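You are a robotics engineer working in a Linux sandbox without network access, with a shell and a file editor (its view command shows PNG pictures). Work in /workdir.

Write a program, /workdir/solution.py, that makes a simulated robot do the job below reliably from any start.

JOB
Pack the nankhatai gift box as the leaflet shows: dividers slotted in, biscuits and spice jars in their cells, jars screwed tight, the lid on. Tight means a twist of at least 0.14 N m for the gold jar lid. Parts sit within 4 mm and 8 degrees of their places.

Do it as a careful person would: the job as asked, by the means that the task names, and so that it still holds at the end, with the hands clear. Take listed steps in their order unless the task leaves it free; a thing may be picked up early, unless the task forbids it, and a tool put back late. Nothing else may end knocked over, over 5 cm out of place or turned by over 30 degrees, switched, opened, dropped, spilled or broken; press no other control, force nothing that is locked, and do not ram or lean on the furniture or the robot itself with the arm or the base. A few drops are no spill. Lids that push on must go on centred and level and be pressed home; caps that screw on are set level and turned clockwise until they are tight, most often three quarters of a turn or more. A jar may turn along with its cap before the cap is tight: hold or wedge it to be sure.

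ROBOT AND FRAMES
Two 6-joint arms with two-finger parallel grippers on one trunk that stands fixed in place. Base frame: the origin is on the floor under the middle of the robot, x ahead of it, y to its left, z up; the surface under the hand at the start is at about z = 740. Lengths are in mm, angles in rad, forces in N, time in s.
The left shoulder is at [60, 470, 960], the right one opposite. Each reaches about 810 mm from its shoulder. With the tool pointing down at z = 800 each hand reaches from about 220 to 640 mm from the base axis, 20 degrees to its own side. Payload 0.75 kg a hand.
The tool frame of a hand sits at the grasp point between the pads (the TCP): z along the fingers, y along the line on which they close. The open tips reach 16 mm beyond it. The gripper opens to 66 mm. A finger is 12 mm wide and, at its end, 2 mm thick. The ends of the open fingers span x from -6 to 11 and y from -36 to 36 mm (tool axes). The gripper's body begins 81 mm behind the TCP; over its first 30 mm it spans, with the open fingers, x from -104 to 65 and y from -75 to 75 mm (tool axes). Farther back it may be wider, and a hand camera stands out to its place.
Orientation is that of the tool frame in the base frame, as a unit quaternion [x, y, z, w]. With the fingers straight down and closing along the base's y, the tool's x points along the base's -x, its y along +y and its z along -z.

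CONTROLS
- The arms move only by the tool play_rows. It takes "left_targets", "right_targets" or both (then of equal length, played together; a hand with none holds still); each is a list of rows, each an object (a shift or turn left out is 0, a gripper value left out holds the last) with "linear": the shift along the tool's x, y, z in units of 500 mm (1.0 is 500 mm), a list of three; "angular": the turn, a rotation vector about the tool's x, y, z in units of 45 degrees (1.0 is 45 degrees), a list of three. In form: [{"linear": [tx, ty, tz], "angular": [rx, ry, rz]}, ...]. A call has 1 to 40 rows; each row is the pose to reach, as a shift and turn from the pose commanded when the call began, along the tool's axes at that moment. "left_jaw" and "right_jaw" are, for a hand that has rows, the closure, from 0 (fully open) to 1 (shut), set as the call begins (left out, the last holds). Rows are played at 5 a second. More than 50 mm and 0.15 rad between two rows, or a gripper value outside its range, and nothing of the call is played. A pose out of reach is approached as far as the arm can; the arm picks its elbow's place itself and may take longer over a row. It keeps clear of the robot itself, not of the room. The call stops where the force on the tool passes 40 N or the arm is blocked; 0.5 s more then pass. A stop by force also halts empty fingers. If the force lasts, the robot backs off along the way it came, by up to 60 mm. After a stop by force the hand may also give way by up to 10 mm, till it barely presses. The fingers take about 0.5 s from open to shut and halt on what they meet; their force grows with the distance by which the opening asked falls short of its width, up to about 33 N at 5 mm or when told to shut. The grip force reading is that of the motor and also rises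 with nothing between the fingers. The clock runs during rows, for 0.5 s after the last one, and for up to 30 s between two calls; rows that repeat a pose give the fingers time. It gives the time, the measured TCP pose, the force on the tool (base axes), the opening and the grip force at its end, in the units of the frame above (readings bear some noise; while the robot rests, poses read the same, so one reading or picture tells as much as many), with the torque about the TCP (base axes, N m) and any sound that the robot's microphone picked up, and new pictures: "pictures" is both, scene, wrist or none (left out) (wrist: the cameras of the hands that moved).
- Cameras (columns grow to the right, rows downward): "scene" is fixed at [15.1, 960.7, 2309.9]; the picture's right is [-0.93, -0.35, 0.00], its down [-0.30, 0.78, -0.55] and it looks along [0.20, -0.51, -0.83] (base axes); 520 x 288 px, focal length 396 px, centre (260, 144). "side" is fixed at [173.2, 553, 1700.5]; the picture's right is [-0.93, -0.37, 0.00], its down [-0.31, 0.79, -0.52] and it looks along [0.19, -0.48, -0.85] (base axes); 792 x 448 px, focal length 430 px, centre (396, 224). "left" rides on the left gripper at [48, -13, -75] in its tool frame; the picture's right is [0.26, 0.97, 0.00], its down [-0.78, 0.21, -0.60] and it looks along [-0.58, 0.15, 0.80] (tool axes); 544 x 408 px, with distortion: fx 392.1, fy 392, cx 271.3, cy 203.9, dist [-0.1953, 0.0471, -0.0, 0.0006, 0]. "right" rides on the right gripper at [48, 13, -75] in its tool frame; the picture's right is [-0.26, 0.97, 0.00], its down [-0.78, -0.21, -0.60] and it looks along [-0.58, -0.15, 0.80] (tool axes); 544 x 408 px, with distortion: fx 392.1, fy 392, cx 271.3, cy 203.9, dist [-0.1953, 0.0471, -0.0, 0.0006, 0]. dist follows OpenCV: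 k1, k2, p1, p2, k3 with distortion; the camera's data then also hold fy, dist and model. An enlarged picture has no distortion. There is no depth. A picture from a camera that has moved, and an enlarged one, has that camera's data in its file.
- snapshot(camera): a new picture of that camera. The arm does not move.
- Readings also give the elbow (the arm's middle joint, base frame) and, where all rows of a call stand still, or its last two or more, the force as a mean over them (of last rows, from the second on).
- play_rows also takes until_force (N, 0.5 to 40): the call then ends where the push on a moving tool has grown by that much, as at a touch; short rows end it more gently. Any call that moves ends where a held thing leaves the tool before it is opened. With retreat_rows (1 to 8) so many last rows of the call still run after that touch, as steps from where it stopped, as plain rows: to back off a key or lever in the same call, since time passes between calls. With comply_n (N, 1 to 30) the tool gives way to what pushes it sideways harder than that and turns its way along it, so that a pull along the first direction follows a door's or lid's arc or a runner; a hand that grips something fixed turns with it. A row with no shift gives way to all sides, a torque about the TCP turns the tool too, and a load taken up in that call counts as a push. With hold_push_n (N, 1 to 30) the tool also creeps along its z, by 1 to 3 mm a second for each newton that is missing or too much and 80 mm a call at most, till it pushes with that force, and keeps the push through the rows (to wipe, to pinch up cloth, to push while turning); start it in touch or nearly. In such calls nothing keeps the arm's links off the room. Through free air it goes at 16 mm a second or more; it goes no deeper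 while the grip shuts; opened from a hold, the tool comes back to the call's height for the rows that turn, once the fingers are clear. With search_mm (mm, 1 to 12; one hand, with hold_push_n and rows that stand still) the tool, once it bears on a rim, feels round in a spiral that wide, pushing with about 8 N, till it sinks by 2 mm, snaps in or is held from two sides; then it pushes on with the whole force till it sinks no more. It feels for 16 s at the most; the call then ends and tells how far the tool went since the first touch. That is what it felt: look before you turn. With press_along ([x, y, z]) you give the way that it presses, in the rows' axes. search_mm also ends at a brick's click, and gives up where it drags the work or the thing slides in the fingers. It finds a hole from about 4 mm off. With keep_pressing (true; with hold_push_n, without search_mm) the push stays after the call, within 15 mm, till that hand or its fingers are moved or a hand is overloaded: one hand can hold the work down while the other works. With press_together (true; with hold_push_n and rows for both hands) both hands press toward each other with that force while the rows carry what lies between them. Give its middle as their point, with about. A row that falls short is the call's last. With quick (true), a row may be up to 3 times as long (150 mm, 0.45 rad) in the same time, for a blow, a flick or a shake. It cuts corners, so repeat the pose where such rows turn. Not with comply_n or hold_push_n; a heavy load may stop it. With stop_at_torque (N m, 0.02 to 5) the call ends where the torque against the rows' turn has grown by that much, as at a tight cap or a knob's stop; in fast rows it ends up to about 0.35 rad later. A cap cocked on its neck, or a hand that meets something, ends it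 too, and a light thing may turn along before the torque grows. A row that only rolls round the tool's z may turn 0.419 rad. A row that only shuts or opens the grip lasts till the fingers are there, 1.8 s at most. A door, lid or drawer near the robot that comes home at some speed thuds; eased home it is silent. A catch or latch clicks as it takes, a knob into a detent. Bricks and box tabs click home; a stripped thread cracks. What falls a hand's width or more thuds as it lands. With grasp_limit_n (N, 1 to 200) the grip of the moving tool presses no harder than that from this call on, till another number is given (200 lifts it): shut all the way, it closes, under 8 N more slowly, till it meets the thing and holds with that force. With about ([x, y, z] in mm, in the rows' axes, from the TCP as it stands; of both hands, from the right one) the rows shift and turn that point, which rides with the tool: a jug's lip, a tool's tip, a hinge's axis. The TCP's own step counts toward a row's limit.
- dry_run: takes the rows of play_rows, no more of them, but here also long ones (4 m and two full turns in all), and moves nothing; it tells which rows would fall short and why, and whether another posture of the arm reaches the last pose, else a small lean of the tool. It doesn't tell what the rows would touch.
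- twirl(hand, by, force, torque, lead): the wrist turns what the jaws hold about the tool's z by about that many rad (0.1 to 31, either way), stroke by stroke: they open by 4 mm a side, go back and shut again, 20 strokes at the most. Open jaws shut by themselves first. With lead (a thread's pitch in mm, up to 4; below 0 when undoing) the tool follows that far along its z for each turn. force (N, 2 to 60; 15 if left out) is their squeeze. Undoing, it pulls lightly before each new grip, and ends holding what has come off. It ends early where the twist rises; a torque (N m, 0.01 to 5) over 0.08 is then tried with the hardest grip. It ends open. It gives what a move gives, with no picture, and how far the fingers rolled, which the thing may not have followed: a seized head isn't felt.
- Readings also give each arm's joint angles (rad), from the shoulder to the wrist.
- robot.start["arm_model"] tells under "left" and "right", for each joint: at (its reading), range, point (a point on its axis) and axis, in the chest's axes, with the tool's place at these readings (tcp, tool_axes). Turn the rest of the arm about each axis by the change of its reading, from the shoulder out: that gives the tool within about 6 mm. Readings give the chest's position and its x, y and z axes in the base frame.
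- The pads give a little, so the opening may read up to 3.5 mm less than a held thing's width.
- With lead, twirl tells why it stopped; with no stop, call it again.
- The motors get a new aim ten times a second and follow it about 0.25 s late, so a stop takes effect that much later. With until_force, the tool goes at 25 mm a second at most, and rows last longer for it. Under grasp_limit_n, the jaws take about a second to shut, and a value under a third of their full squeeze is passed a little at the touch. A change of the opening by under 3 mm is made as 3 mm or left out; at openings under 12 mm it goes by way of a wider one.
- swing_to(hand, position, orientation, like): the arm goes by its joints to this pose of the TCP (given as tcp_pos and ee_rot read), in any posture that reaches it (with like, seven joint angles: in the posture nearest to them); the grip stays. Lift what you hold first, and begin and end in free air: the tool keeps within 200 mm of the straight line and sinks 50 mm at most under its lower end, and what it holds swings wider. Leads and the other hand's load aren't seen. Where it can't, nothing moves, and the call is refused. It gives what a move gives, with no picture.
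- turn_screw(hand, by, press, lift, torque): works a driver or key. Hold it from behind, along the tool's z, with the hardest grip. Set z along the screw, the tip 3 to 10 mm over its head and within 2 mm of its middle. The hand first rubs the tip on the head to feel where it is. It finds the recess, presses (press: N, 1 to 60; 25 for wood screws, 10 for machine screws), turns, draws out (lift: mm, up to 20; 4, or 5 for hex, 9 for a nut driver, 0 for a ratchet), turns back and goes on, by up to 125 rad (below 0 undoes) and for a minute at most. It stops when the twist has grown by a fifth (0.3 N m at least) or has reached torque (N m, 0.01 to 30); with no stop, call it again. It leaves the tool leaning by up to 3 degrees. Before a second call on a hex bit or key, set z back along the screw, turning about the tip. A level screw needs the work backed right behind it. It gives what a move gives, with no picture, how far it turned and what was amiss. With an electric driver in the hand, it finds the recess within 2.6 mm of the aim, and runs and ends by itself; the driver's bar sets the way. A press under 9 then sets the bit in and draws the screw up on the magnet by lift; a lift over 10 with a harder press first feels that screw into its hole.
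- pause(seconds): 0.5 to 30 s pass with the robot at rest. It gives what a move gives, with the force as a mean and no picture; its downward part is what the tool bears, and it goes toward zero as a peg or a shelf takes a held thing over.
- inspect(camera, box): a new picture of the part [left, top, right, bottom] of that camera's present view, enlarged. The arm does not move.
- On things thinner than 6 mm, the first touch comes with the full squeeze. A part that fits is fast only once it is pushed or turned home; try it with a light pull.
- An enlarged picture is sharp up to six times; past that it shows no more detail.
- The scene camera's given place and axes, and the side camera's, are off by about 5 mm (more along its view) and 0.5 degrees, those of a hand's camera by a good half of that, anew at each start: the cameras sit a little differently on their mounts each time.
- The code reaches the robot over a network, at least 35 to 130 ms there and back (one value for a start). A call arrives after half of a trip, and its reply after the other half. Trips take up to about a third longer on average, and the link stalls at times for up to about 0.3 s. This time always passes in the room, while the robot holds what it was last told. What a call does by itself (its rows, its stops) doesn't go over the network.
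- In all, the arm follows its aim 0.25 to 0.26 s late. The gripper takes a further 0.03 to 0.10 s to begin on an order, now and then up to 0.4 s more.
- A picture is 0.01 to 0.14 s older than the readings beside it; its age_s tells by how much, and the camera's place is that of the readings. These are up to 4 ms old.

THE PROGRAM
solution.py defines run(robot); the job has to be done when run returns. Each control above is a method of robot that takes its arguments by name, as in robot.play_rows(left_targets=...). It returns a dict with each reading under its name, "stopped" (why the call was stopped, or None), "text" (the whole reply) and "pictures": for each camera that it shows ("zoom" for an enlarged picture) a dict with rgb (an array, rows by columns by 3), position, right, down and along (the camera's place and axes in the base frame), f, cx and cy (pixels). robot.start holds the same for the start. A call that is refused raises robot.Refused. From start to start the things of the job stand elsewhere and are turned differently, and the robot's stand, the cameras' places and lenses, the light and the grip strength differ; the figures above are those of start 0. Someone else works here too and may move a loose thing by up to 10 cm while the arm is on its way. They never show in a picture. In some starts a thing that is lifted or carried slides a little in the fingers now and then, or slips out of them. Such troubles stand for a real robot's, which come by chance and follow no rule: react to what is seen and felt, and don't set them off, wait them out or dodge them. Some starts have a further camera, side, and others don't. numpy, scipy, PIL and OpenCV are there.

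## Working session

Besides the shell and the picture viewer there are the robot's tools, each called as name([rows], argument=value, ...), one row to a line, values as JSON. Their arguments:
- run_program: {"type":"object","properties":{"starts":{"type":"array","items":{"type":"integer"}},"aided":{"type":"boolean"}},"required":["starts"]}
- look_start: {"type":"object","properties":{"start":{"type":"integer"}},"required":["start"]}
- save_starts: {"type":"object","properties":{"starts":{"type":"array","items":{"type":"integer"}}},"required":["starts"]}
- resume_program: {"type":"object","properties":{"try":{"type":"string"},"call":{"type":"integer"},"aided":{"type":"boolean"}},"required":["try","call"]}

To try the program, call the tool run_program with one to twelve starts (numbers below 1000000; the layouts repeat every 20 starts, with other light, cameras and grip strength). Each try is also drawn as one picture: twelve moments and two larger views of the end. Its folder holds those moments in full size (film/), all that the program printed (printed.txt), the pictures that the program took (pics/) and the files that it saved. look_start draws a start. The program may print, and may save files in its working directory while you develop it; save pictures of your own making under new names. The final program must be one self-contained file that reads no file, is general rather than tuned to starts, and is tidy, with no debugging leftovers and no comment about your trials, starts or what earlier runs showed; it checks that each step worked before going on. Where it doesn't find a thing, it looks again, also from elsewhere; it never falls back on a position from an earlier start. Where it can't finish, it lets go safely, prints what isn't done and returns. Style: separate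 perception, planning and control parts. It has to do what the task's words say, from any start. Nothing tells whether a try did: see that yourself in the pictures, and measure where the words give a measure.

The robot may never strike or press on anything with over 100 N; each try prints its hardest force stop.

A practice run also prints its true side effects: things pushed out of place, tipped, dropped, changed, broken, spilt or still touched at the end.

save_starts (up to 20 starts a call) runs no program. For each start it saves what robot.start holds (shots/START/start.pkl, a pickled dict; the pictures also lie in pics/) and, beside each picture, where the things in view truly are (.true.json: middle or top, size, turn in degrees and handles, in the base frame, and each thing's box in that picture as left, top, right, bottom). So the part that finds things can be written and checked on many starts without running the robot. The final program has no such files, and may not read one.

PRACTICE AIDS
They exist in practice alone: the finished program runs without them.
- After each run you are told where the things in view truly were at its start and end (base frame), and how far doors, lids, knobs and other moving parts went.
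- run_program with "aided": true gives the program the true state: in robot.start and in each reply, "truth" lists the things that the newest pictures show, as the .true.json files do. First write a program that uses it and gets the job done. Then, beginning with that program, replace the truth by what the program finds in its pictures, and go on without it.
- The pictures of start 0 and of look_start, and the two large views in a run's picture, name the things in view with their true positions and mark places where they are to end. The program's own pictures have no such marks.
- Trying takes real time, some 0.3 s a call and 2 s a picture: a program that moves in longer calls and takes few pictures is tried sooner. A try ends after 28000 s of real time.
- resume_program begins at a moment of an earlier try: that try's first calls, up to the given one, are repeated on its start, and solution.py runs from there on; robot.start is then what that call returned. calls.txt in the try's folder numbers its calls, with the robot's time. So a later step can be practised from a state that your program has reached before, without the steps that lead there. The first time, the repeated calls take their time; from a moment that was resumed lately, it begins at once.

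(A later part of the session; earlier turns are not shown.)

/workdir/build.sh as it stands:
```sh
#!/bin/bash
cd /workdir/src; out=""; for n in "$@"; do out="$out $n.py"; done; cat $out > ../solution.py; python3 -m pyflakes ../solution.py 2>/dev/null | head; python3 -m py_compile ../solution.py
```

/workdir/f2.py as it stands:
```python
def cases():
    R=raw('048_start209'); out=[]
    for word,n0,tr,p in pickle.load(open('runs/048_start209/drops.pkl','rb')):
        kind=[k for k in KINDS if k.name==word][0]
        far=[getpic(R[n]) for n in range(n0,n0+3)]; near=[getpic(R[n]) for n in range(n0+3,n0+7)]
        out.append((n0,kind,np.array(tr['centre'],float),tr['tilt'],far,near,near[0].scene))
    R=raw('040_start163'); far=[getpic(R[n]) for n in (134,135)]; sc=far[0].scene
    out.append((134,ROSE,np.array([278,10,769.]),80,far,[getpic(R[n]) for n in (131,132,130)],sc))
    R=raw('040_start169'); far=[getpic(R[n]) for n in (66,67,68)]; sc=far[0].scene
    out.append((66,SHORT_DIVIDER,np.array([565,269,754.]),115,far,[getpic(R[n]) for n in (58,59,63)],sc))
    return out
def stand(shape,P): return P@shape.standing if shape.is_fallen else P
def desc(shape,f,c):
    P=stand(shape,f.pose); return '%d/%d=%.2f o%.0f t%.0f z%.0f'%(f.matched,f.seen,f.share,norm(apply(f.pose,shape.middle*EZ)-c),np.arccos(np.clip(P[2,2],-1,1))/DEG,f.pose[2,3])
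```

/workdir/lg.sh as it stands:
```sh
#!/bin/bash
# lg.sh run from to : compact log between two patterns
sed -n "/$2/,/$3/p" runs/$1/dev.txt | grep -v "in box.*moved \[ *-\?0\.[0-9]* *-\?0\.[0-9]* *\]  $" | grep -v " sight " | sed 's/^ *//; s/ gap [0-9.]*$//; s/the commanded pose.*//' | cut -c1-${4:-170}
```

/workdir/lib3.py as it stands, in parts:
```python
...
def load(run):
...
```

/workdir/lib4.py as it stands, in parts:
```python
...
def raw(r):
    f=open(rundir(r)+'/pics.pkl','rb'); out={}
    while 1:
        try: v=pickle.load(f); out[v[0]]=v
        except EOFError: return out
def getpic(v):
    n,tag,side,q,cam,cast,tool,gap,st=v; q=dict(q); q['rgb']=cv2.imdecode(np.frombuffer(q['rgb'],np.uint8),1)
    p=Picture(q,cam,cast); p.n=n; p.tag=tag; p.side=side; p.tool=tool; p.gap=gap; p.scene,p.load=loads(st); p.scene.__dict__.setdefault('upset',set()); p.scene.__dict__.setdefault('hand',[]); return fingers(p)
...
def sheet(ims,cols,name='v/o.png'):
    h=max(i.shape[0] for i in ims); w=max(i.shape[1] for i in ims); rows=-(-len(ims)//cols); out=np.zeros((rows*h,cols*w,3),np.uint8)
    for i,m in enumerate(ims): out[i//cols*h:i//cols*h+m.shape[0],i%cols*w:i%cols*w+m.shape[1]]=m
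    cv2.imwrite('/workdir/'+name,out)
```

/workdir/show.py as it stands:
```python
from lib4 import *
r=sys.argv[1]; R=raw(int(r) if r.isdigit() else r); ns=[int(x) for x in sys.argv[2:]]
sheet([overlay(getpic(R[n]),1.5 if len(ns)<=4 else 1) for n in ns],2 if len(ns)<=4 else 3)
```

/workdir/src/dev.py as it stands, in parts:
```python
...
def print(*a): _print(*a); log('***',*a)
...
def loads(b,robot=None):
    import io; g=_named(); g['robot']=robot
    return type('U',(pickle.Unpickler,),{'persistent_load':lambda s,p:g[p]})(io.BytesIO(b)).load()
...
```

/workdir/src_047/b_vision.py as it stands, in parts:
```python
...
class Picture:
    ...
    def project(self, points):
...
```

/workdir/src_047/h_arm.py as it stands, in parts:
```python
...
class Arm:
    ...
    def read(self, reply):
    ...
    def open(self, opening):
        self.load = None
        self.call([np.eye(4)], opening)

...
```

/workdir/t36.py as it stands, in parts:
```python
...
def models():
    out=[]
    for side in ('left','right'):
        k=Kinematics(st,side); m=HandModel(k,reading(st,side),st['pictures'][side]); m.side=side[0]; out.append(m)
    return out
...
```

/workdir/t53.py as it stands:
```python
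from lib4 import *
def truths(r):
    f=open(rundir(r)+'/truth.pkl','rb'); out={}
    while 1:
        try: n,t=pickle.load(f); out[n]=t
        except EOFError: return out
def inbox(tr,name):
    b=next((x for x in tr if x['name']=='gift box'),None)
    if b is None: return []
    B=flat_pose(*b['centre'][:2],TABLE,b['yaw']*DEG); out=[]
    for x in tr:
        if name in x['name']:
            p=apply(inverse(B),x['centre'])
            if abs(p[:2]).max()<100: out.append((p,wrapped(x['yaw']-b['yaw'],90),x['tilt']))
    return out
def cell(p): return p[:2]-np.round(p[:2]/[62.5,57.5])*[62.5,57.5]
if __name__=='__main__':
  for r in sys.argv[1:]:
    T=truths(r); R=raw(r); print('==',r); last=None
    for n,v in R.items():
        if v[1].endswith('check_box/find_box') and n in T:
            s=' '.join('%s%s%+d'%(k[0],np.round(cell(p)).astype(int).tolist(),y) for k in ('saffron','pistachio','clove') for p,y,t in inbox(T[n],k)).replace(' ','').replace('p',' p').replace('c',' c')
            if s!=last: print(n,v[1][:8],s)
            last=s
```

resume_program(try="046_start209", call=246, aided=true)

```text
start 209: the program ran to its end; ended at 1156 s after 302 calls; force stops 0; side effects: none; picture: runs/049_start209/film.png
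truly, at the start (base frame, mm): gift box middle [495.0, 24.0, 753.0], turned -88.0 degrees; long divider middle [480.0, 300.0, 758.0], turned -90.0 degrees; long divider middle [520.0, 300.0, 758.0], turned -90.0 degrees; short divider middle [560.0, 300.0, 758.0], turned -90.0 degrees; short divider middle [600.0, 300.0, 758.0], turned -90.0 degrees; square saffron jar middle [394.0, 353.0, 770.0], turned 165.0 degrees; square pistachio jar middle [400.0, 185.0, 770.0], turned 169.0 degrees; square clove jar middle [435.0, 446.0, 766.0], turned -164.0 degrees; cardamom biscuit case middle [401.0, -239.0, 764.0], turned -92.0 degrees; rose biscuit case middle [334.0, -155.0, 764.0], turned -92.0 degrees; cocoa biscuit case middle [401.0, -324.0, 764.0], turned -93.0 degrees; cocoa biscuit case middle [404.0, -157.0, 764.0], turned -92.0 degrees; rose biscuit case middle [426.0, -434.0, 756.0], turned -32.0 degrees; cardamom biscuit case middle [331.0, -236.0, 764.0], turned -92.0 degrees; gift box lid middle [546.0, -244.0, 786.0], turned -92.0 degrees; gold jar lid middle [298.0, 364.0, 754.0], turned 140.0 degrees
truly, at the end (base frame, mm): gift box middle [336.0, 53.0, 753.0], turned -93.0 degrees; long divider middle [307.0, 54.0, 756.0], turned -93.0 degrees; long divider middle [365.0, 52.0, 756.0], turned -93.0 degrees; short divider middle [337.0, 84.0, 756.0], turned -3.0 degrees; short divider middle [334.0, 22.0, 756.0], turned 177.0 degrees; square saffron jar middle [339.0, 115.0, 768.0], turned 178.0 degrees; square pistachio jar middle [331.0, 60.0, 768.0], turned 177.0 degrees; square clove jar middle [333.0, -11.0, 768.0], turned 177.0 degrees; cardamom biscuit case middle [401.0, -239.0, 764.0], turned -92.0 degrees; rose biscuit case middle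 [394.0, 51.0, 762.0], turned 39.0 degrees; cocoa biscuit case middle [401.0, -324.0, 764.0], turned -93.0 degrees; cocoa biscuit case middle [405.0, -190.0, 764.0], turned -91.0 degrees; rose biscuit case middle [426.0, -434.0, 756.0], turned -32.0 degrees; cardamom biscuit case middle [392.0, -12.0, 762.0], turned -66.0 degrees; gift box lid middle [547.0, -242.0, 786.0], turned -92.0 degrees; gold jar lid middle [290.0, 365.0, 754.0], turned 140.0 degrees
DROP short divider [ 341.8 -386.2  760. ] [270.0, -414.0, 741.0] -179.0 90 p78
RESULT S True 1
DROP clove jar [ 321.2 -333.4  760. ] [315.0, -329.0, 771.0] -131.0 90 p92
Trouble the clove jar isn't seen in the other hand
RESULT J True 2
DROP cardamom biscuit [ 509.3 -383.3  760. ] [473.0, -390.0, 757.0] -31.0 180 p112
RESULT B True 1
DROP rose biscuit [ 332.4 -277.5  760. ] [339.0, -289.0, 771.0] -142.0 80 p130
RESULT B True 1
Not done: lid on the saffron jar; lid on the pistachio jar; lid on the clove jar; saffron jar screwed tight; pistachio jar screwed tight; clove jar screwed tight; cocoa biscuit in its place; cardamom biscuit in its place; rose biscuit in its place; cocoa biscuit in its place; box lid in its place.
```

```bash
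cd /workdir; ./lg.sh 049_start209 "DROP short" "RESULT J" 190 | grep -v "in box"
```

```text
*** DROP short divider [ 341.8 -386.2  760. ] [270.0, -414.0, 741.0] -179.0 90 p78
STEP 2 short divider in its place call 273 t 547 real 94
locate right short divider [ 268.3 -410.6  742.1]
p79 resting 40/98 [0.4 2.7 2.7 -0.0 -0.0 -0.3] z 732.0
p79 resting* 79/80 [0.4 -0.5 -2.3 1.3 0.4 0.2] z 739.7
p80 resting 76/219 [2.9 9.3 -5.5 -0.0 0.1 -0.3] z 721.5
p80 resting* 175/191 [0.2 -0.0 0.5 0.7 0.3 -0.3] z 740.2
p80 refit short divider 99/108 [0.3 0.0 0.3 -0.1 -0.0 0.0] 
move c278 [-1.3 0.2 -0.9 -0.2 -0.1 -0.6] e2.62 tilt 12
move c279 [0.5 1.3 0.1 0.0 -0.2 0.4] e2.61 tilt 12
shut c280 20.6 [0.5 -0.8 -0.6 0.1 0.0 -0.2]
move c281 [-0.4 -0.9 -0.3 0.3 0.2 0.0] e2.61 tilt 12
HANDOVER (array([375. ,  28.2, 930.5]), 'z', array([20., 98., -0.]), 'q', array([0.8, 0.6, 1.9, 2.5, 1. , 1.9]), 'taker', array([-1.1,  0.5,  1.2, -0. ,  1.4,  2.1]))
p82 offered 147/196 [-0.1 1.8 1.5 2.5 0.2 0.8]
p83 offered 154/241 [0.1 0.3 0.3 -1.1 0.1 -0.1]
move c289 [0.3 0.2 -2.2 0.2 0.4 -0.3] e1.16 tilt 1
shut c290 1.8 [-0.0 0.1 0.0 0.0 -0.0 0.1]
move c292 [-0.8 1.8 -0.8 0.3 0.6 0.2] e2.06 tilt 90
p84 held 29/33 29/35 29/35 29/35 [-0.0 0.3 -0.1 0.0 0.0 0.0] 
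p84 box 101/129 w0.70 [0.3 0.0 0.0 -0.1 -0.1 0.0] 
move c296 [-1.3 0.9 -1.4 0.2 0.3 -0.0] e0.95 tilt 0
move c297 [1.1 -1.5 2.0 -0.2 -0.2 -0.1] e0.94 tilt 0
move c298 [-0.6 0.9 -2.3 0.1 -0.0 -0.0] e0.96 tilt 0
move c299 [-0.8 0.5 1.4 0.3 0.3 0.1] e0.95 tilt 0
move c300 [-0.9 1.1 1.5 0.3 0.3 -0.0] e0.96 tilt 0
press 8 [-1.3 0.8 0.1 0.2 0.3 -0.0] [-0.2, -0.1, 14.3]
press 8 [-1.3 0.8 0.0 0.2 0.3 -0.0] [-1.1, 0.1, 15.5]
lower 0.1 [-1.4 0.8 0.1 0.2 0.3 -0.0]
p85 box 439/640 w0.61 [0.0 -1.2 -0.4 -0.1 -0.2 -0.2] 
*** RESULT S True 1
locate right clove jar [357.5 -23.4 746.3]
p86 resting 80/91 [0.6 -1.0 2.0 -9.3 -6.4 1.1] z 749.0
p87 box 140/175 w0.73 [-0.2 1.2 0.6 0.0 0.2 -0.1] 
p87 refit clove jar 67/85 [-5.1 2.9 -2.6 5.6 7.7 -2.3] 
p88 box 162/187 w0.82 [0.2 0.1 0.6 -0.0 0.2 0.1] 
p88 refit clove jar 74/84 [-1.2 0.8 0.6 0.8 1.4 1.3] 
move c315 [-1.0 0.2 2.7 -0.0 -0.0 0.2] e1.01 tilt 4
move c316 [-0.1 1.0 0.5 0.2 -0.1 -0.0] e1.04 tilt 4
shut c317 45.1 [0.0 -0.2 -0.4 0.0 0.0 0.0]
move c318 [-0.7 -2.2 -6.0 -0.6 0.5 -0.3] e1.03 tilt 4
p89 box 471/658 w0.61 [-0.4 -2.1 -0.7 -0.2 -0.1 -0.2] 
p92 stock [('clove *', 309, -322, 750, 5)] missing []
*** DROP clove jar [ 321.2 -333.4  760. ] [315.0, -329.0, 771.0] -131.0 90 p92
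STEP 6 clove jar in its place call 337 t 691 real 286
locate right clove jar [ 308.8 -321.8  750. ]
p93 resting 40/92 [0.8 0.5 6.3 -10.0 -6.0 -0.9] z 745.0
p93 resting* 34/36 [-2.8 1.9 1.2 -0.3 3.0 178.8] z 751.1
p93 resting* 29/36 [2.5 -0.1 12.5 -3.2 -1.4 88.9] z 762.5
p94 resting 62/181 [3.4 -1.5 4.9 -9.1 -6.5 -0.4] z 744.7
p94 resting* 61/87 [1.0 0.2 -4.2 -3.0 2.8 -0.3] z 746.9
p94 resting* 41/72 [-0.6 1.3 -0.8 3.1 12.2 177.5] z 750.6
p94 refit clove jar 31/52 [0.1 0.5 0.4 0.8 0.3 -0.5] 
move c342 [-1.7 0.2 -0.7 0.2 0.1 0.1] e2.27 tilt 4
move c343 [1.3 -0.4 0.5 -0.1 -0.1 -0.4] e2.28 tilt 4
shut c344 45.8 [-1.3 -1.0 -1.2 -0.1 0.0 0.4]
move c345 [-1.2 -0.8 -1.2 -0.1 0.2 -0.0] e2.28 tilt 4
HANDOVER (array([323.5,  33.5, 934. ]), 'z', array([71., 71., -0.]), 'q', array([ 1.2,  0.6,  2. , -2.6,  1. , -0.3]), 'taker', array([-1. ,  0.6,  1.1, -0. ,  1.4, -0.2]))
p96 offered 80/170 [2.0 -2.3 4.3 0.1 -2.7 -3.4]
move c353 [-4.8 22.7 -18.8 -2.4 -1.3 -0.5] e0.26 tilt 16
*** Trouble the clove jar isn't seen in the other hand
!! 355 None ['left hand out of reach, approached as far as the arm can: row 1 (row 1: the arm is stretched; short by 0.0 mm and 0.07 rad)']
p97 box 478/660 w0.64 [-0.3 0.1 -0.5 -0.1 -0.1 0.0] 
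STEP 6 clove jar in its place call 367 t 760 real 375
locate right clove jar [ 305.4 -322.7  747.2]
p98 resting 36/94 [0.6 -0.8 -14.8 -29.3 1.5 -2.5] z 724.8
p98 resting* 48/60 [3.3 -3.5 -4.6 -10.3 -3.4 -177.5] z 742.7
p98 resting* 24/36 [-2.5 0.6 2.0 -21.5 -12.4 -90.0] z 750.8
p99 resting 47/177 [0.3 -1.2 18.2 0.0 0.0 -1.2] z 748.7
p99 resting* 68/96 [-1.2 0.1 5.1 -1.0 4.9 -0.7] z 747.7
p99 resting* 45/72 [0.8 -2.0 8.2 -8.1 -7.3 -179.6] z 750.9
p99 refit clove jar 27/36 [0.2 0.4 0.0 0.4 -0.5 0.3] 
p100 resting 60/263 [1.7 -1.8 16.0 -0.0 0.0 -2.3] z 751.6
p100 resting* 96/132 [-1.4 0.8 0.3 3.6 9.8 -0.8] z 748.4
p100 resting* 68/108 [2.1 -2.3 3.4 -9.3 -6.5 -177.8] z 751.2
p100 refit clove jar 36/36 [0.3 0.3 0.0 0.5 -0.6 0.3] 
p101 resting 105/360 [0.3 0.2 8.8 3.9 10.3 0.2] z 745.5
p101 resting* 124/168 [-0.0 -0.1 -0.0 3.8 10.0 0.1] z 748.4
p101 resting* 96/144 [3.3 -1.4 3.7 8.6 9.4 -0.0] z 752.3
p101 refit clove jar 33/36 [-0.7 1.2 0.3 1.9 1.3 0.1] 
move c377 [0.5 0.1 -0.4 -0.3 -0.2 -0.1] e2.28 tilt 3
move c378 [0.7 0.7 1.1 0.1 0.1 -0.1] e2.30 tilt 3
shut c379 45.5 [-0.5 0.2 -0.5 0.1 -0.0 -0.0]
move c380 [-1.8 -0.7 -1.8 -0.2 0.3 -0.0] e2.30 tilt 3
HANDOVER (array([322.2,  32.2, 932.4]), 'z', array([69., 69., 20.]), 'q', array([ 1.2,  0.7,  1.9, -2.7,  1.3, -0.3]), 'taker', array([-1. ,  0.6,  1.1, -0. ,  1.4, -0.2]))
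p103 offered 134/175 [2.7 3.1 2.7 8.8 -7.6 4.1]
p104 offered 200/261 [0.6 -0.2 0.2 -0.4 -0.8 -0.7]
move c388 [-0.1 -1.0 -0.5 0.0 -0.1 0.2] e0.99 tilt 11
shut c389 45.1 [0.8 0.7 0.2 -0.1 0.0 -0.0]
move c391 [1.3 0.2 0.5 0.3 -0.5 -0.1] e2.13 tilt 78
p105 held 54/78 47/73 54/74 54/75 [0.3 0.1 0.2 0.0 0.0 0.0] 
p105 box 96/113 w0.76 [0.4 -0.4 0.5 -0.1 -0.2 -0.1] 
move c395 [0.0 0.1 0.3 -0.0 -0.3 -0.1] e0.83 tilt 0
move c396 [-0.4 -0.0 -0.9 0.0 0.6 0.1] e0.82 tilt 0
move c397 [-0.5 0.2 -3.4 0.0 0.6 0.2] e0.83 tilt 0
lower 0.6 [-0.9 0.3 0.6 0.0 0.6 0.2]
p106 box 443/624 w0.62 [-0.4 0.5 -0.5 -0.1 -0.2 0.1] 
*** RESULT J True 2
```

```bash
cd /workdir; python3 show.py 049_start209 95 96 102 103 104 81 82 83 92; ./lg.sh 049_start209 "RESULT J" "END" 150 | grep -v "in box" | grep -v "^move"
```

```text
*** RESULT J True 2
locate right cardamom biscuit [ 328.  -232.8  749.4]
p107 resting 93/96 [-0.0 -0.3 -1.0 -0.0 0.0 0.0] z 748.3
p108 refit cardamom biscuit 49/75 [0.2 0.3 0.9 0.1 -0.2 -0.0] 
shut c410 47.9 [-1.1 -1.8 -2.1 -0.4 0.2 -0.2]
p109 box 455/608 w0.68 [-0.3 -0.2 -0.6 -0.1 -0.1 -0.1] 
p112 stock [('cardam*', 467, -382, 738, 14)] missing []
*** DROP cardamom biscuit [ 509.3 -383.3  760. ] [473.0, -390.0, 757.0] -31.0 180 p112
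STEP 15 cardamom biscuit in its place call 429 t 890 real 496
locate right cardamom biscuit [ 466.9 -382.1  738. ]
p113 resting 44/96 [-1.0 -0.2 14.0 7.1 0.7 1.6] z 750.5
p113 resting* 66/115 [-0.7 -0.2 -0.1 45.3 -37.0 164.3] z 742.4
p113 resting* 75/93 [1.6 -0.4 -5.2 73.5 -10.4 -151.7] z 740.9
p113 resting* 71/96 [-0.8 0.1 5.4 -5.3 2.3 28.4] z 742.9
p114 resting 50/151 [-0.8 -0.3 17.7 0.0 0.0 0.0] z 748.8
p114 resting* 94/183 [-1.7 0.5 3.7 15.9 34.7 -25.6] z 740.6
p114 resting* 85/140 [-0.7 -0.4 -0.0 -48.0 -10.2 -173.0] z 735.6
p114 resting* 115/147 [-0.9 0.0 2.6 3.1 -10.8 22.5] z 735.2
p114 refit cardamom biscuit 43/54 [-1.0 -0.8 -0.2 -1.1 -0.0 0.5] 
p115 resting 86/246 [1.0 0.2 15.1 -0.0 0.0 -0.0] z 748.8
p115 resting* 105/217 [-0.3 1.0 2.1 31.5 22.4 -62.6] z 741.3
p115 resting* 135/240 [1.2 0.6 -1.5 50.8 -28.8 56.2] z 743.2
p115 resting* 183/238 [0.7 0.2 0.3 4.2 -10.0 5.3] z 735.4
p115 refit cardamom biscuit 78/91 [-0.2 -0.3 0.1 -0.8 0.1 0.9] 
shut c439 45.1 [1.5 1.6 0.4 0.3 -0.7 0.5]
HANDOVER (array([380. ,  31.9, 920.5]), 'z', array([ 0., 81., 58.]), 'q', array([ 0.8,  1.1,  1.4,  2.6,  1.7, -2.8]), 'taker', array([-0.9,  0.5,  1.
p117 offered 128/175 [1.8 0.2 0.3 -0.1 -3.5 0.7]
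p118 offered 148/260 [-0.2 0.5 0.6 0.4 0.1 -0.0]
shut c451 47.2 [0.5 -0.4 -0.3 -0.1 -0.1 0.0]
!! 453 None ['the right forearm leant on something, up to 33 N', 'hardest press of base, trunk or arm so far: 33 N']
SLIDE right [370.7  42.6] -98 -> [320.  60.] -90 6
!! 454 None ['the right forearm leant on something, up to 37 N', 'hardest press of base, trunk or arm so far: 37 N']
!! 455 None ['the right forearm leant on something, up to 37 N', 'hardest press of base, trunk or arm so far: 37 N']
!! 456 None ['hardest press of base, trunk or arm so far: 37 N']
p119 box 422/585 w0.70 [0.1 0.4 0.6 -0.2 -0.0 0.2] 
!! 458 None ['hardest press of base, trunk or arm so far: 37 N']
p120 box 203/265 w0.67 [0.6 0.7 -1.1 0.1 0.2 -0.0] 
!! 460 None ['hardest press of base, trunk or arm so far: 37 N']
!! 461 None ['hardest press of base, trunk or arm so far: 37 N']
shut c461 7.7 [0.3 0.0 -0.2 -0.0 -0.2 -0.1]
!! 462 None ['hardest press of base, trunk or arm so far: 37 N']
!! 463 None ['hardest press of base, trunk or arm so far: 37 N']
!! 464 None ['hardest press of base, trunk or arm so far: 37 N']
!! 465 None ['hardest press of base, trunk or arm so far: 37 N']
!! 466 None ['hardest press of base, trunk or arm so far: 37 N']
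p121 box 411/567 w0.68 [0.2 -2.1 -0.1 -0.2 -0.1 -0.6] 
!! 468 None ['hardest press of base, trunk or arm so far: 37 N']
!! 469 None ['hardest press of base, trunk or arm so far: 37 N']
p122 held 29/46 34/50 31/50 31/50 [0.0 0.4 -0.0 0.0 -0.0 0.0] 
p122 box 209/286 w0.62 [-0.1 0.2 -0.2 -0.1 -0.3 -0.0] 
!! 471 None ['hardest press of base, trunk or arm so far: 37 N']
!! 472 None ['hardest press of base, trunk or arm so far: 37 N']
!! 473 None ['hardest press of base, trunk or arm so far: 37 N']
lower 7.6 [0.4 1.1 7.6 0.2 -0.1 -0.0]
!! 474 None ['hardest press of base, trunk or arm so far: 37 N']
!! 475 None ['hardest press of base, trunk or arm so far: 37 N']
!! 476 None ['hardest press of base, trunk or arm so far: 37 N']
!! 477 None ['hardest press of base, trunk or arm so far: 37 N']
p123 box 393/598 w0.55 [0.1 -0.0 -0.2 -0.0 -0.2 0.1] 
!! 479 None ['hardest press of base, trunk or arm so far: 37 N']
p124 box 179/233 w0.73 [1.0 -0.6 0.6 -0.1 0.1 0.0] 
*** RESULT B True 1
locate right rose biscuit [ 329.7 -151.3  750.4]
!! 481 None ['hardest press of base, trunk or arm so far: 37 N']
!! 482 None ['hardest press of base, trunk or arm so far: 37 N']
p125 resting 90/96 [-0.2 0.0 -1.8 0.0 -0.0 -0.2] z 748.6
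!! 484 None ['hardest press of base, trunk or arm so far: 37 N']
p126 refit rose biscuit 87/96 [0.4 -0.2 0.4 -0.1 -0.0 -0.0] 
!! 486 None ['hardest press of base, trunk or arm so far: 37 N']
!! 487 None ['hardest press of base, trunk or arm so far: 37 N']
!! 488 None ['hardest press of base, trunk or arm so far: 37 N']
shut c488 47.9 [-0.3 -0.2 -0.5 0.0 0.0 0.0]
!! 489 None ['hardest press of base, trunk or arm so far: 37 N']
!! 490 None ['hardest press of base, trunk or arm so far: 37 N']
!! 491 None ['hardest press of base, trunk or arm so far: 37 N']
!! 492 None ['hardest press of base, trunk or arm so far: 37 N']
!! 493 None ['hardest press of base, trunk or arm so far: 37 N']
!! 494 None ['hardest press of base, trunk or arm so far: 37 N']
!! 495 None ['hardest press of base, trunk or arm so far: 37 N']
!! 496 None ['hardest press of base, trunk or arm so far: 37 N']
!! 497 None ['hardest press of base, trunk or arm so far: 37 N']
!! 498 None ['hardest press of base, trunk or arm so far: 37 N']
!! 499 None ['hardest press of base, trunk or arm so far: 37 N']
p127 box 396/607 w0.54 [-0.9 0.2 -0.3 -0.1 -0.2 -0.0] 
!! 501 None ['hardest press of base, trunk or arm so far: 37 N']
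!! 502 None ['hardest press of base, trunk or arm so far: 37 N']
!! 504 None ['hardest press of base, trunk or arm so far: 37 N']
!! 506 None ['hardest press of base, trunk or arm so far: 37 N']
p130 stock [('rose b*', 343, -282, 750, 19)] missing []
*** DROP rose biscuit [ 332.4 -277.5  760. ] [339.0, -289.0, 771.0] -142.0 80 p130
STEP 14 rose biscuit in its place call 507 t 1066 real 689
locate right rose biscuit [ 342.8 -281.5  749.8]
!! 508 None ['hardest press of base, trunk or arm so far: 37 N']
p131 resting 19/96 [3.4 2.0 0.5 0.0 0.0 1.3] z 748.0
p131 resting* 77/88 [0.6 0.2 -0.8 22.6 -17.5 -2.5] z 750.5
p131 resting* 62/97 [2.2 -0.5 -5.4 11.9 -6.3 -175.3] z 743.3
p131 resting* 50/107 [0.9 -0.8 3.0 -5.7 -12.3 -58.4] z 752.1
!! 510 None ['hardest press of base, trunk or arm so far: 37 N']
p132 resting 35/192 [-2.4 -1.7 4.4 -8.4 -16.3 2.1] z 752.2
p132 resting* 142/176 [-0.0 -0.4 0.9 14.4 -11.9 2.5] z 749.8
p132 resting* 109/188 [1.8 -0.7 -2.2 -1.6 -24.1 -159.6] z 746.5
p132 resting* 87/189 [4.3 0.5 -9.2 -10.9 -18.3 22.8] z 740.0
p132 refit rose biscuit 73/86 [0.1 0.3 0.1 1.0 -0.1 -0.3] 
!! 512 None ['hardest press of base, trunk or arm so far: 37 N']
p133 resting 46/271 [-0.4 -2.1 2.3 0.0 -0.0 -0.0] z 749.9
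p133 resting* 221/262 [0.1 0.2 -0.2 31.9 -25.1 -4.0] z 753.9
p133 resting* 176/280 [1.8 -0.3 -3.3 -11.8 -37.1 -151.7] z 748.0
p133 resting* 129/288 [4.2 0.4 -9.3 -10.2 -19.7 8.1] z 741.0
p133 refit rose biscuit 77/89 [1.1 0.7 1.4 3.6 -2.6 -1.1] 
!! 514 None ['hardest press of base, trunk or arm so far: 37 N']
p134 resting 75/370 [-2.9 -2.2 2.2 0.8 -23.5 3.7] z 751.7
p134 resting* 293/352 [-0.0 0.2 -0.4 35.8 -31.0 0.1] z 755.5
p134 resting* 222/371 [1.6 -0.3 -2.8 -6.7 -29.8 -151.0] z 747.5
p134 resting* 145/371 [3.7 0.2 -6.9 -11.8 -17.5 3.2] z 743.2
p134 refit rose biscuit 70/86 [0.1 -0.1 1.4 1.7 -1.3 -0.5] 
!! 516 None ['hardest press of base, trunk or arm so far: 37 N']
!! 517 None ['hardest press of base, trunk or arm so far: 37 N']
!! 518 None ['hardest press of base, trunk or arm so far: 37 N']
shut c518 46.9 [0.1 0.6 0.2 -0.0 -0.3 0.4]
!! 519 None ['hardest press of base, trunk or arm so far: 37 N']
HANDOVER (array([318.7,  28.7, 932.6]), 'z', array([71., 71.,  4.]), 'q', array([ 1.2,  0.6,  2. , -2.6,  1.1, -0.3]), 'taker', array([-1. ,  0.6,  1.
!! 520 None ['hardest press of base, trunk or arm so far: 37 N']
!! 521 None ['hardest press of base, trunk or arm so far: 37 N']
!! 522 None ['hardest press of base, trunk or arm so far: 37 N']
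!! 524 None ['hardest press of base, trunk or arm so far: 37 N']
p136 offered 111/177 [3.4 0.8 1.5 -3.2 -1.4 0.0]
!! 526 None ['hardest press of base, trunk or arm so far: 37 N']
p137 offered 155/260 [-0.1 0.2 0.1 -0.2 0.5 -0.0]
!! 528 None ['hardest press of base, trunk or arm so far: 37 N']
!! 529 None ['hardest press of base, trunk or arm so far: 37 N']
!! 530 None ['hardest press of base, trunk or arm so far: 37 N']
shut c530 47.9 [-0.0 0.6 -1.0 -0.0 0.3 0.1]
!! 531 None ['hardest press of base, trunk or arm so far: 37 N']
!! 532 None ['hardest press of base, trunk or arm so far: 37 N']
!! 533 None ['hardest press of base, trunk or arm so far: 37 N']
!! 534 None ['hardest press of base, trunk or arm so far: 37 N']
p138 held 26/46 31/50 29/50 31/50 [0.1 0.3 -0.1 0.0 -0.0 -0.0] 
p138 box 135/163 w0.77 [-0.2 0.3 0.2 0.1 -0.1 -0.1] 
!! 536 None ['hardest press of base, trunk or arm so far: 37 N']
!! 537 None ['hardest press of base, trunk or arm so far: 37 N']
!! 538 None ['hardest press of base, trunk or arm so far: 37 N']
!! 539 None ['hardest press of base, trunk or arm so far: 37 N']
!! 540 None ['hardest press of base, trunk or arm so far: 37 N']
lower 7.4 [-0.4 -0.3 7.4 -0.0 0.1 -0.1]
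!! 541 None ['hardest press of base, trunk or arm so far: 37 N']
!! 542 None ['hardest press of base, trunk or arm so far: 37 N']
!! 543 None ['hardest press of base, trunk or arm so far: 37 N']
!! 544 None ['hardest press of base, trunk or arm so far: 37 N']
p139 box 390/586 w0.56 [-0.3 0.4 -0.1 -0.0 -0.1 0.1] 
!! 546 None ['hardest press of base, trunk or arm so far: 37 N']
p140 box 230/269 w0.73 [1.1 -0.3 -0.0 -0.3 0.1 -0.2] 
*** RESULT B True 1
!! 548 None ['hardest press of base, trunk or arm so far: 37 N']
*** Not done: lid on the saffron jar; lid on the pistachio jar; lid on the clove jar; saffron jar screwed tight; pistachio jar screwed tight; clove ja
END calls 548 pics 140 t 1156 real 802
```

View /workdir/v/o.png

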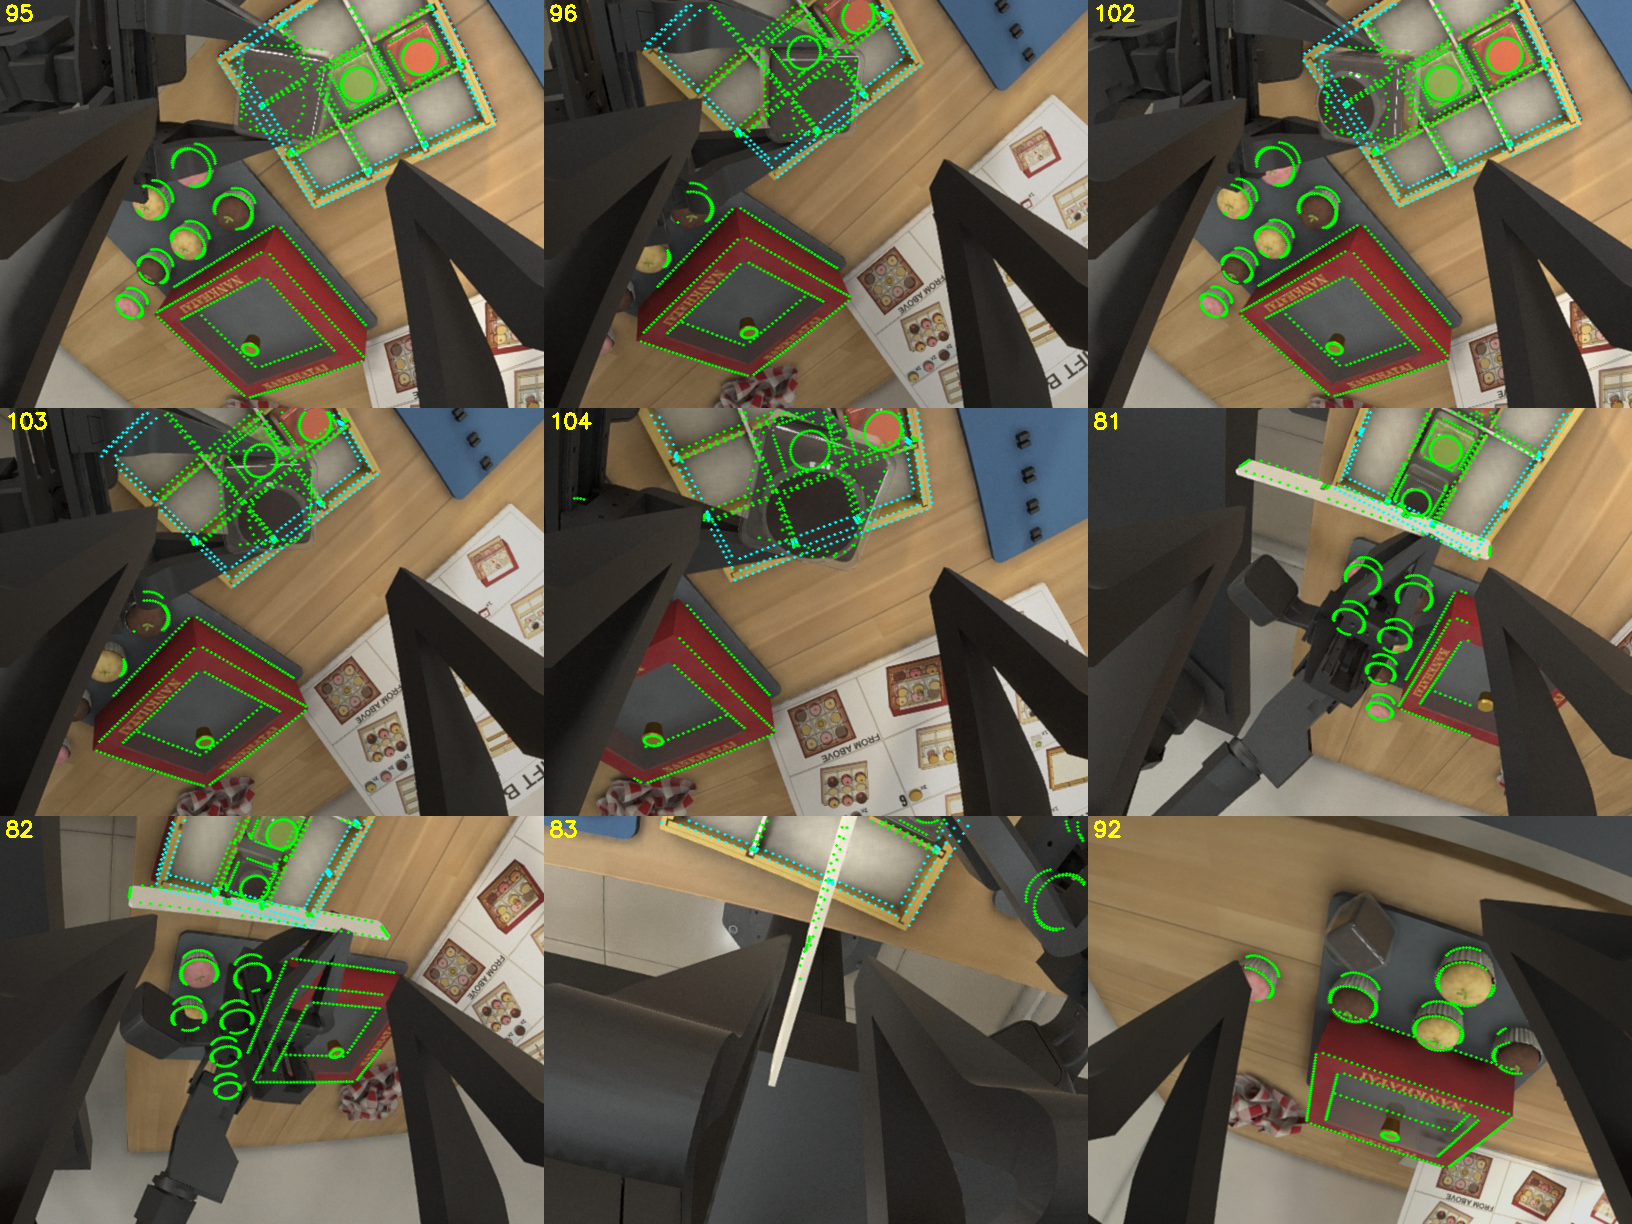

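```bash
cd /workdir; cat > t94.py <<'E'
from t53 import *
exec(open('f2.py').read()); ims=[]
def crop(p,c,r=70):
    c=p.project(c).astype(int); im=cv2.copyMakeBorder(p.rgb.astype(np.uint8)[...,::-1].copy(),300,300,300,300,0)
    return cv2.resize(im[c[1]+300-r:c[1]+300+r,c[0]+300-r:c[0]+300+r],(330,330),interpolation=cv2.INTER_CUBIC)
for n0,kind,c,tilt,far,near,sc in cases()[1:3]:
    ims+=[crop(p,c+[-10,8,0]) for p in near]
R=raw('049_start209')
for n in (93,94,98,99): p=getpic(R[n]); ims.append(crop(p,[306,-322,770],70 if n in (93,98) else 110))
sheet(ims,4)
f=open('runs/046_start209/ck.pkl','rb'); n,_,b=pickle.load(f); k=loads(b).models[0].kinematics; print(k.hand,k.fore,k.upper)
E
python3 t94.py
```

```text
199.71965351462038 300.01443298614817 305.85758123675794
```

View /workdir/v/o.png

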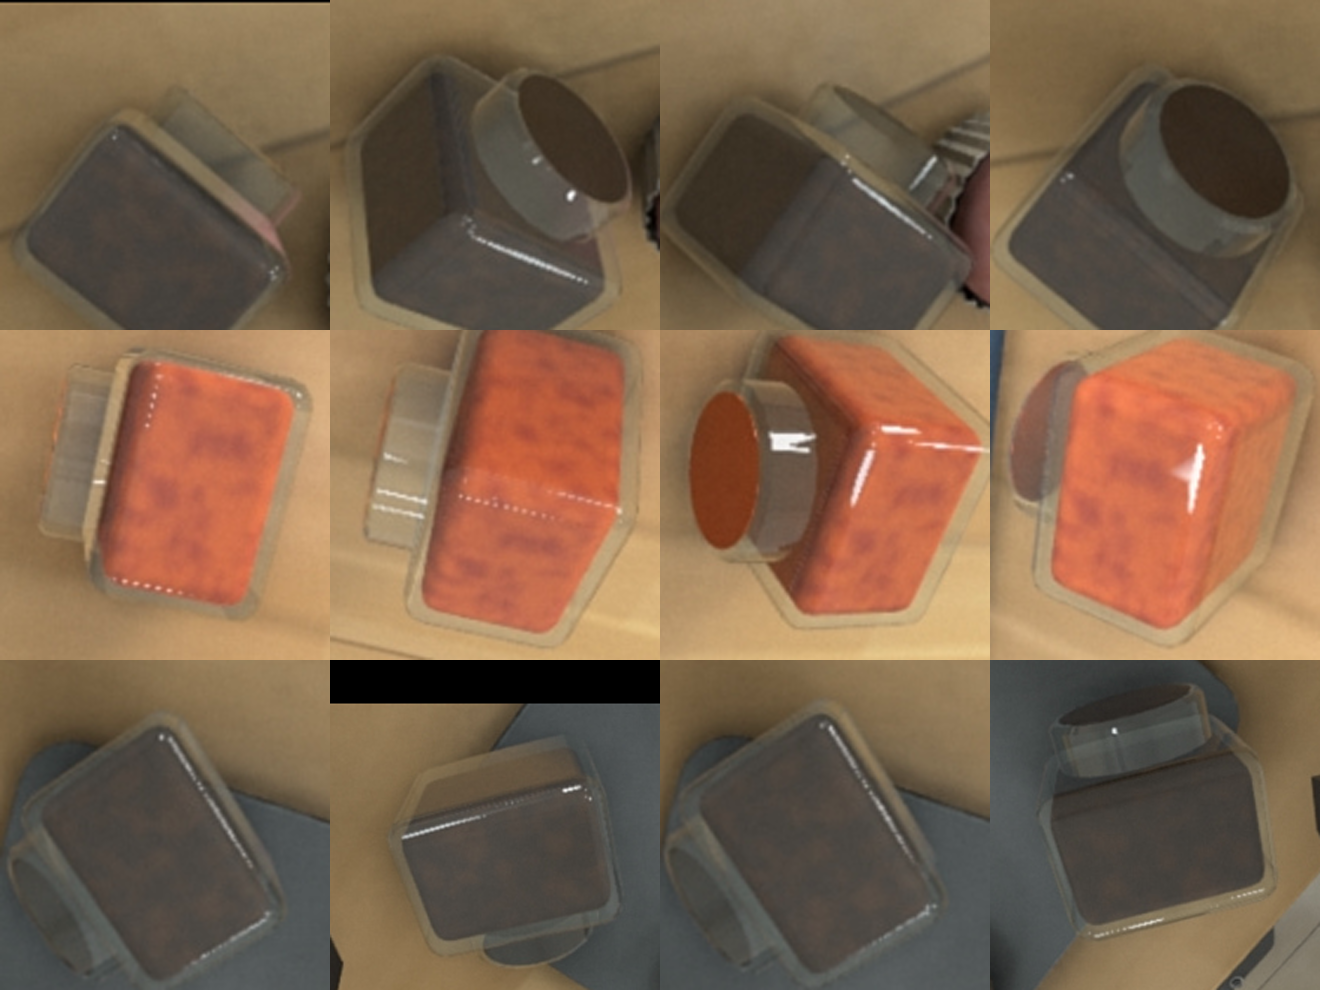

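```bash
cd /workdir; ls; wc -l src/*.py; cat b.sh
```

```text
__pycache__
b.sh
build.sh
cases.pkl
crop.py
crops.py
e.py
e1.py
e10.py
e11.py
e12.py
e13.py
e14.py
e15.py
e2.py
e3.py
e4.py
e5.py
err.pkl
ev.py
f1.py
f2.py
fit1.pkl
fit2.pkl
kin.py
kin_test.py
lean.pkl
lg.sh
lib0.py
lib1.py
lib2.py
lib3.py
lib4.py
mont.py
pics
run.txt
runs
shots
show.py
show_truth.py
show_truth2.py
solution.py
src
src_031
src_037
src_038
src_040
src_047
start0
sub.py
t1.py
t10.py
t11.py
t12.py
t13.py
t14.py
t15.py
t2.py
t20.py
t21.py
t22.py
t23.py
t24.py
t25.py
t26.py
t27.py
t28.py
t29.py
t3.py
t30.py
t31.py
t32.py
t33.py
t34.py
t35.py
t36.py
t37.py
t38.py
t4.py
t40.py
t41.py
t42.py
t43.py
t44.py
t45.py
t46.py
t47.py
t48.py
t49.py
t5.py
t50.py
t51.py
t52.py
t53.py
t54.py
t55.py
t56.py
t57.py
t58.py
t59.py
t6.py
t60.py
t61.py
t62.py
t63.py
t64.py
t65.py
t66.py
t67.py
t68.py
t69.py
t7.py
t70.py
t71.py
t72.py
t73.py
t74.py
t75.py
t76.py
t77.py
t78.py
t79.py
t8.py
t80.py
t81.py
t82.py
t83.py
t84.py
t85.py
t86.py
t87.py
t88.py
t89.py
t9.py
t90.py
t91.py
t92.py
t93.py
t94.py
truth_all.pkl
v
views.py
vis0.py
x1.sh
x2.sh
x3.sh
xa.py
   168 src/a_geom.py
   218 src/b_vision.py
   375 src/c_parts.py
   228 src/d_find.py
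   115 src/dev.py
    75 src/e_calib.py
   285 src/f_scene.py
   408 src/g_plan.py
   163 src/h_arm.py
   529 src/i_job.py
  2564 total
#!/bin/bash
# ./b.sh [run call [limit [extra.py]]]: development build;  ./b.sh final
cd /workdir
if [ "$1" = final ]; then ./build.sh a_geom b_vision c_parts d_find e_calib f_scene g_plan h_arm i_job; exit; fi
./build.sh a_geom b_vision c_parts d_find e_calib f_scene g_plan h_arm i_job dev
[ -n "$1" ] && sed -i "s/^RESUME=None/RESUME=('$1',$2)/" solution.py
[ -n "$3" ] && sed -i "s/^LIMIT=999/LIMIT=$3/" solution.py
[ -n "$4" ] && cat $4 >> solution.py
exit 0
```

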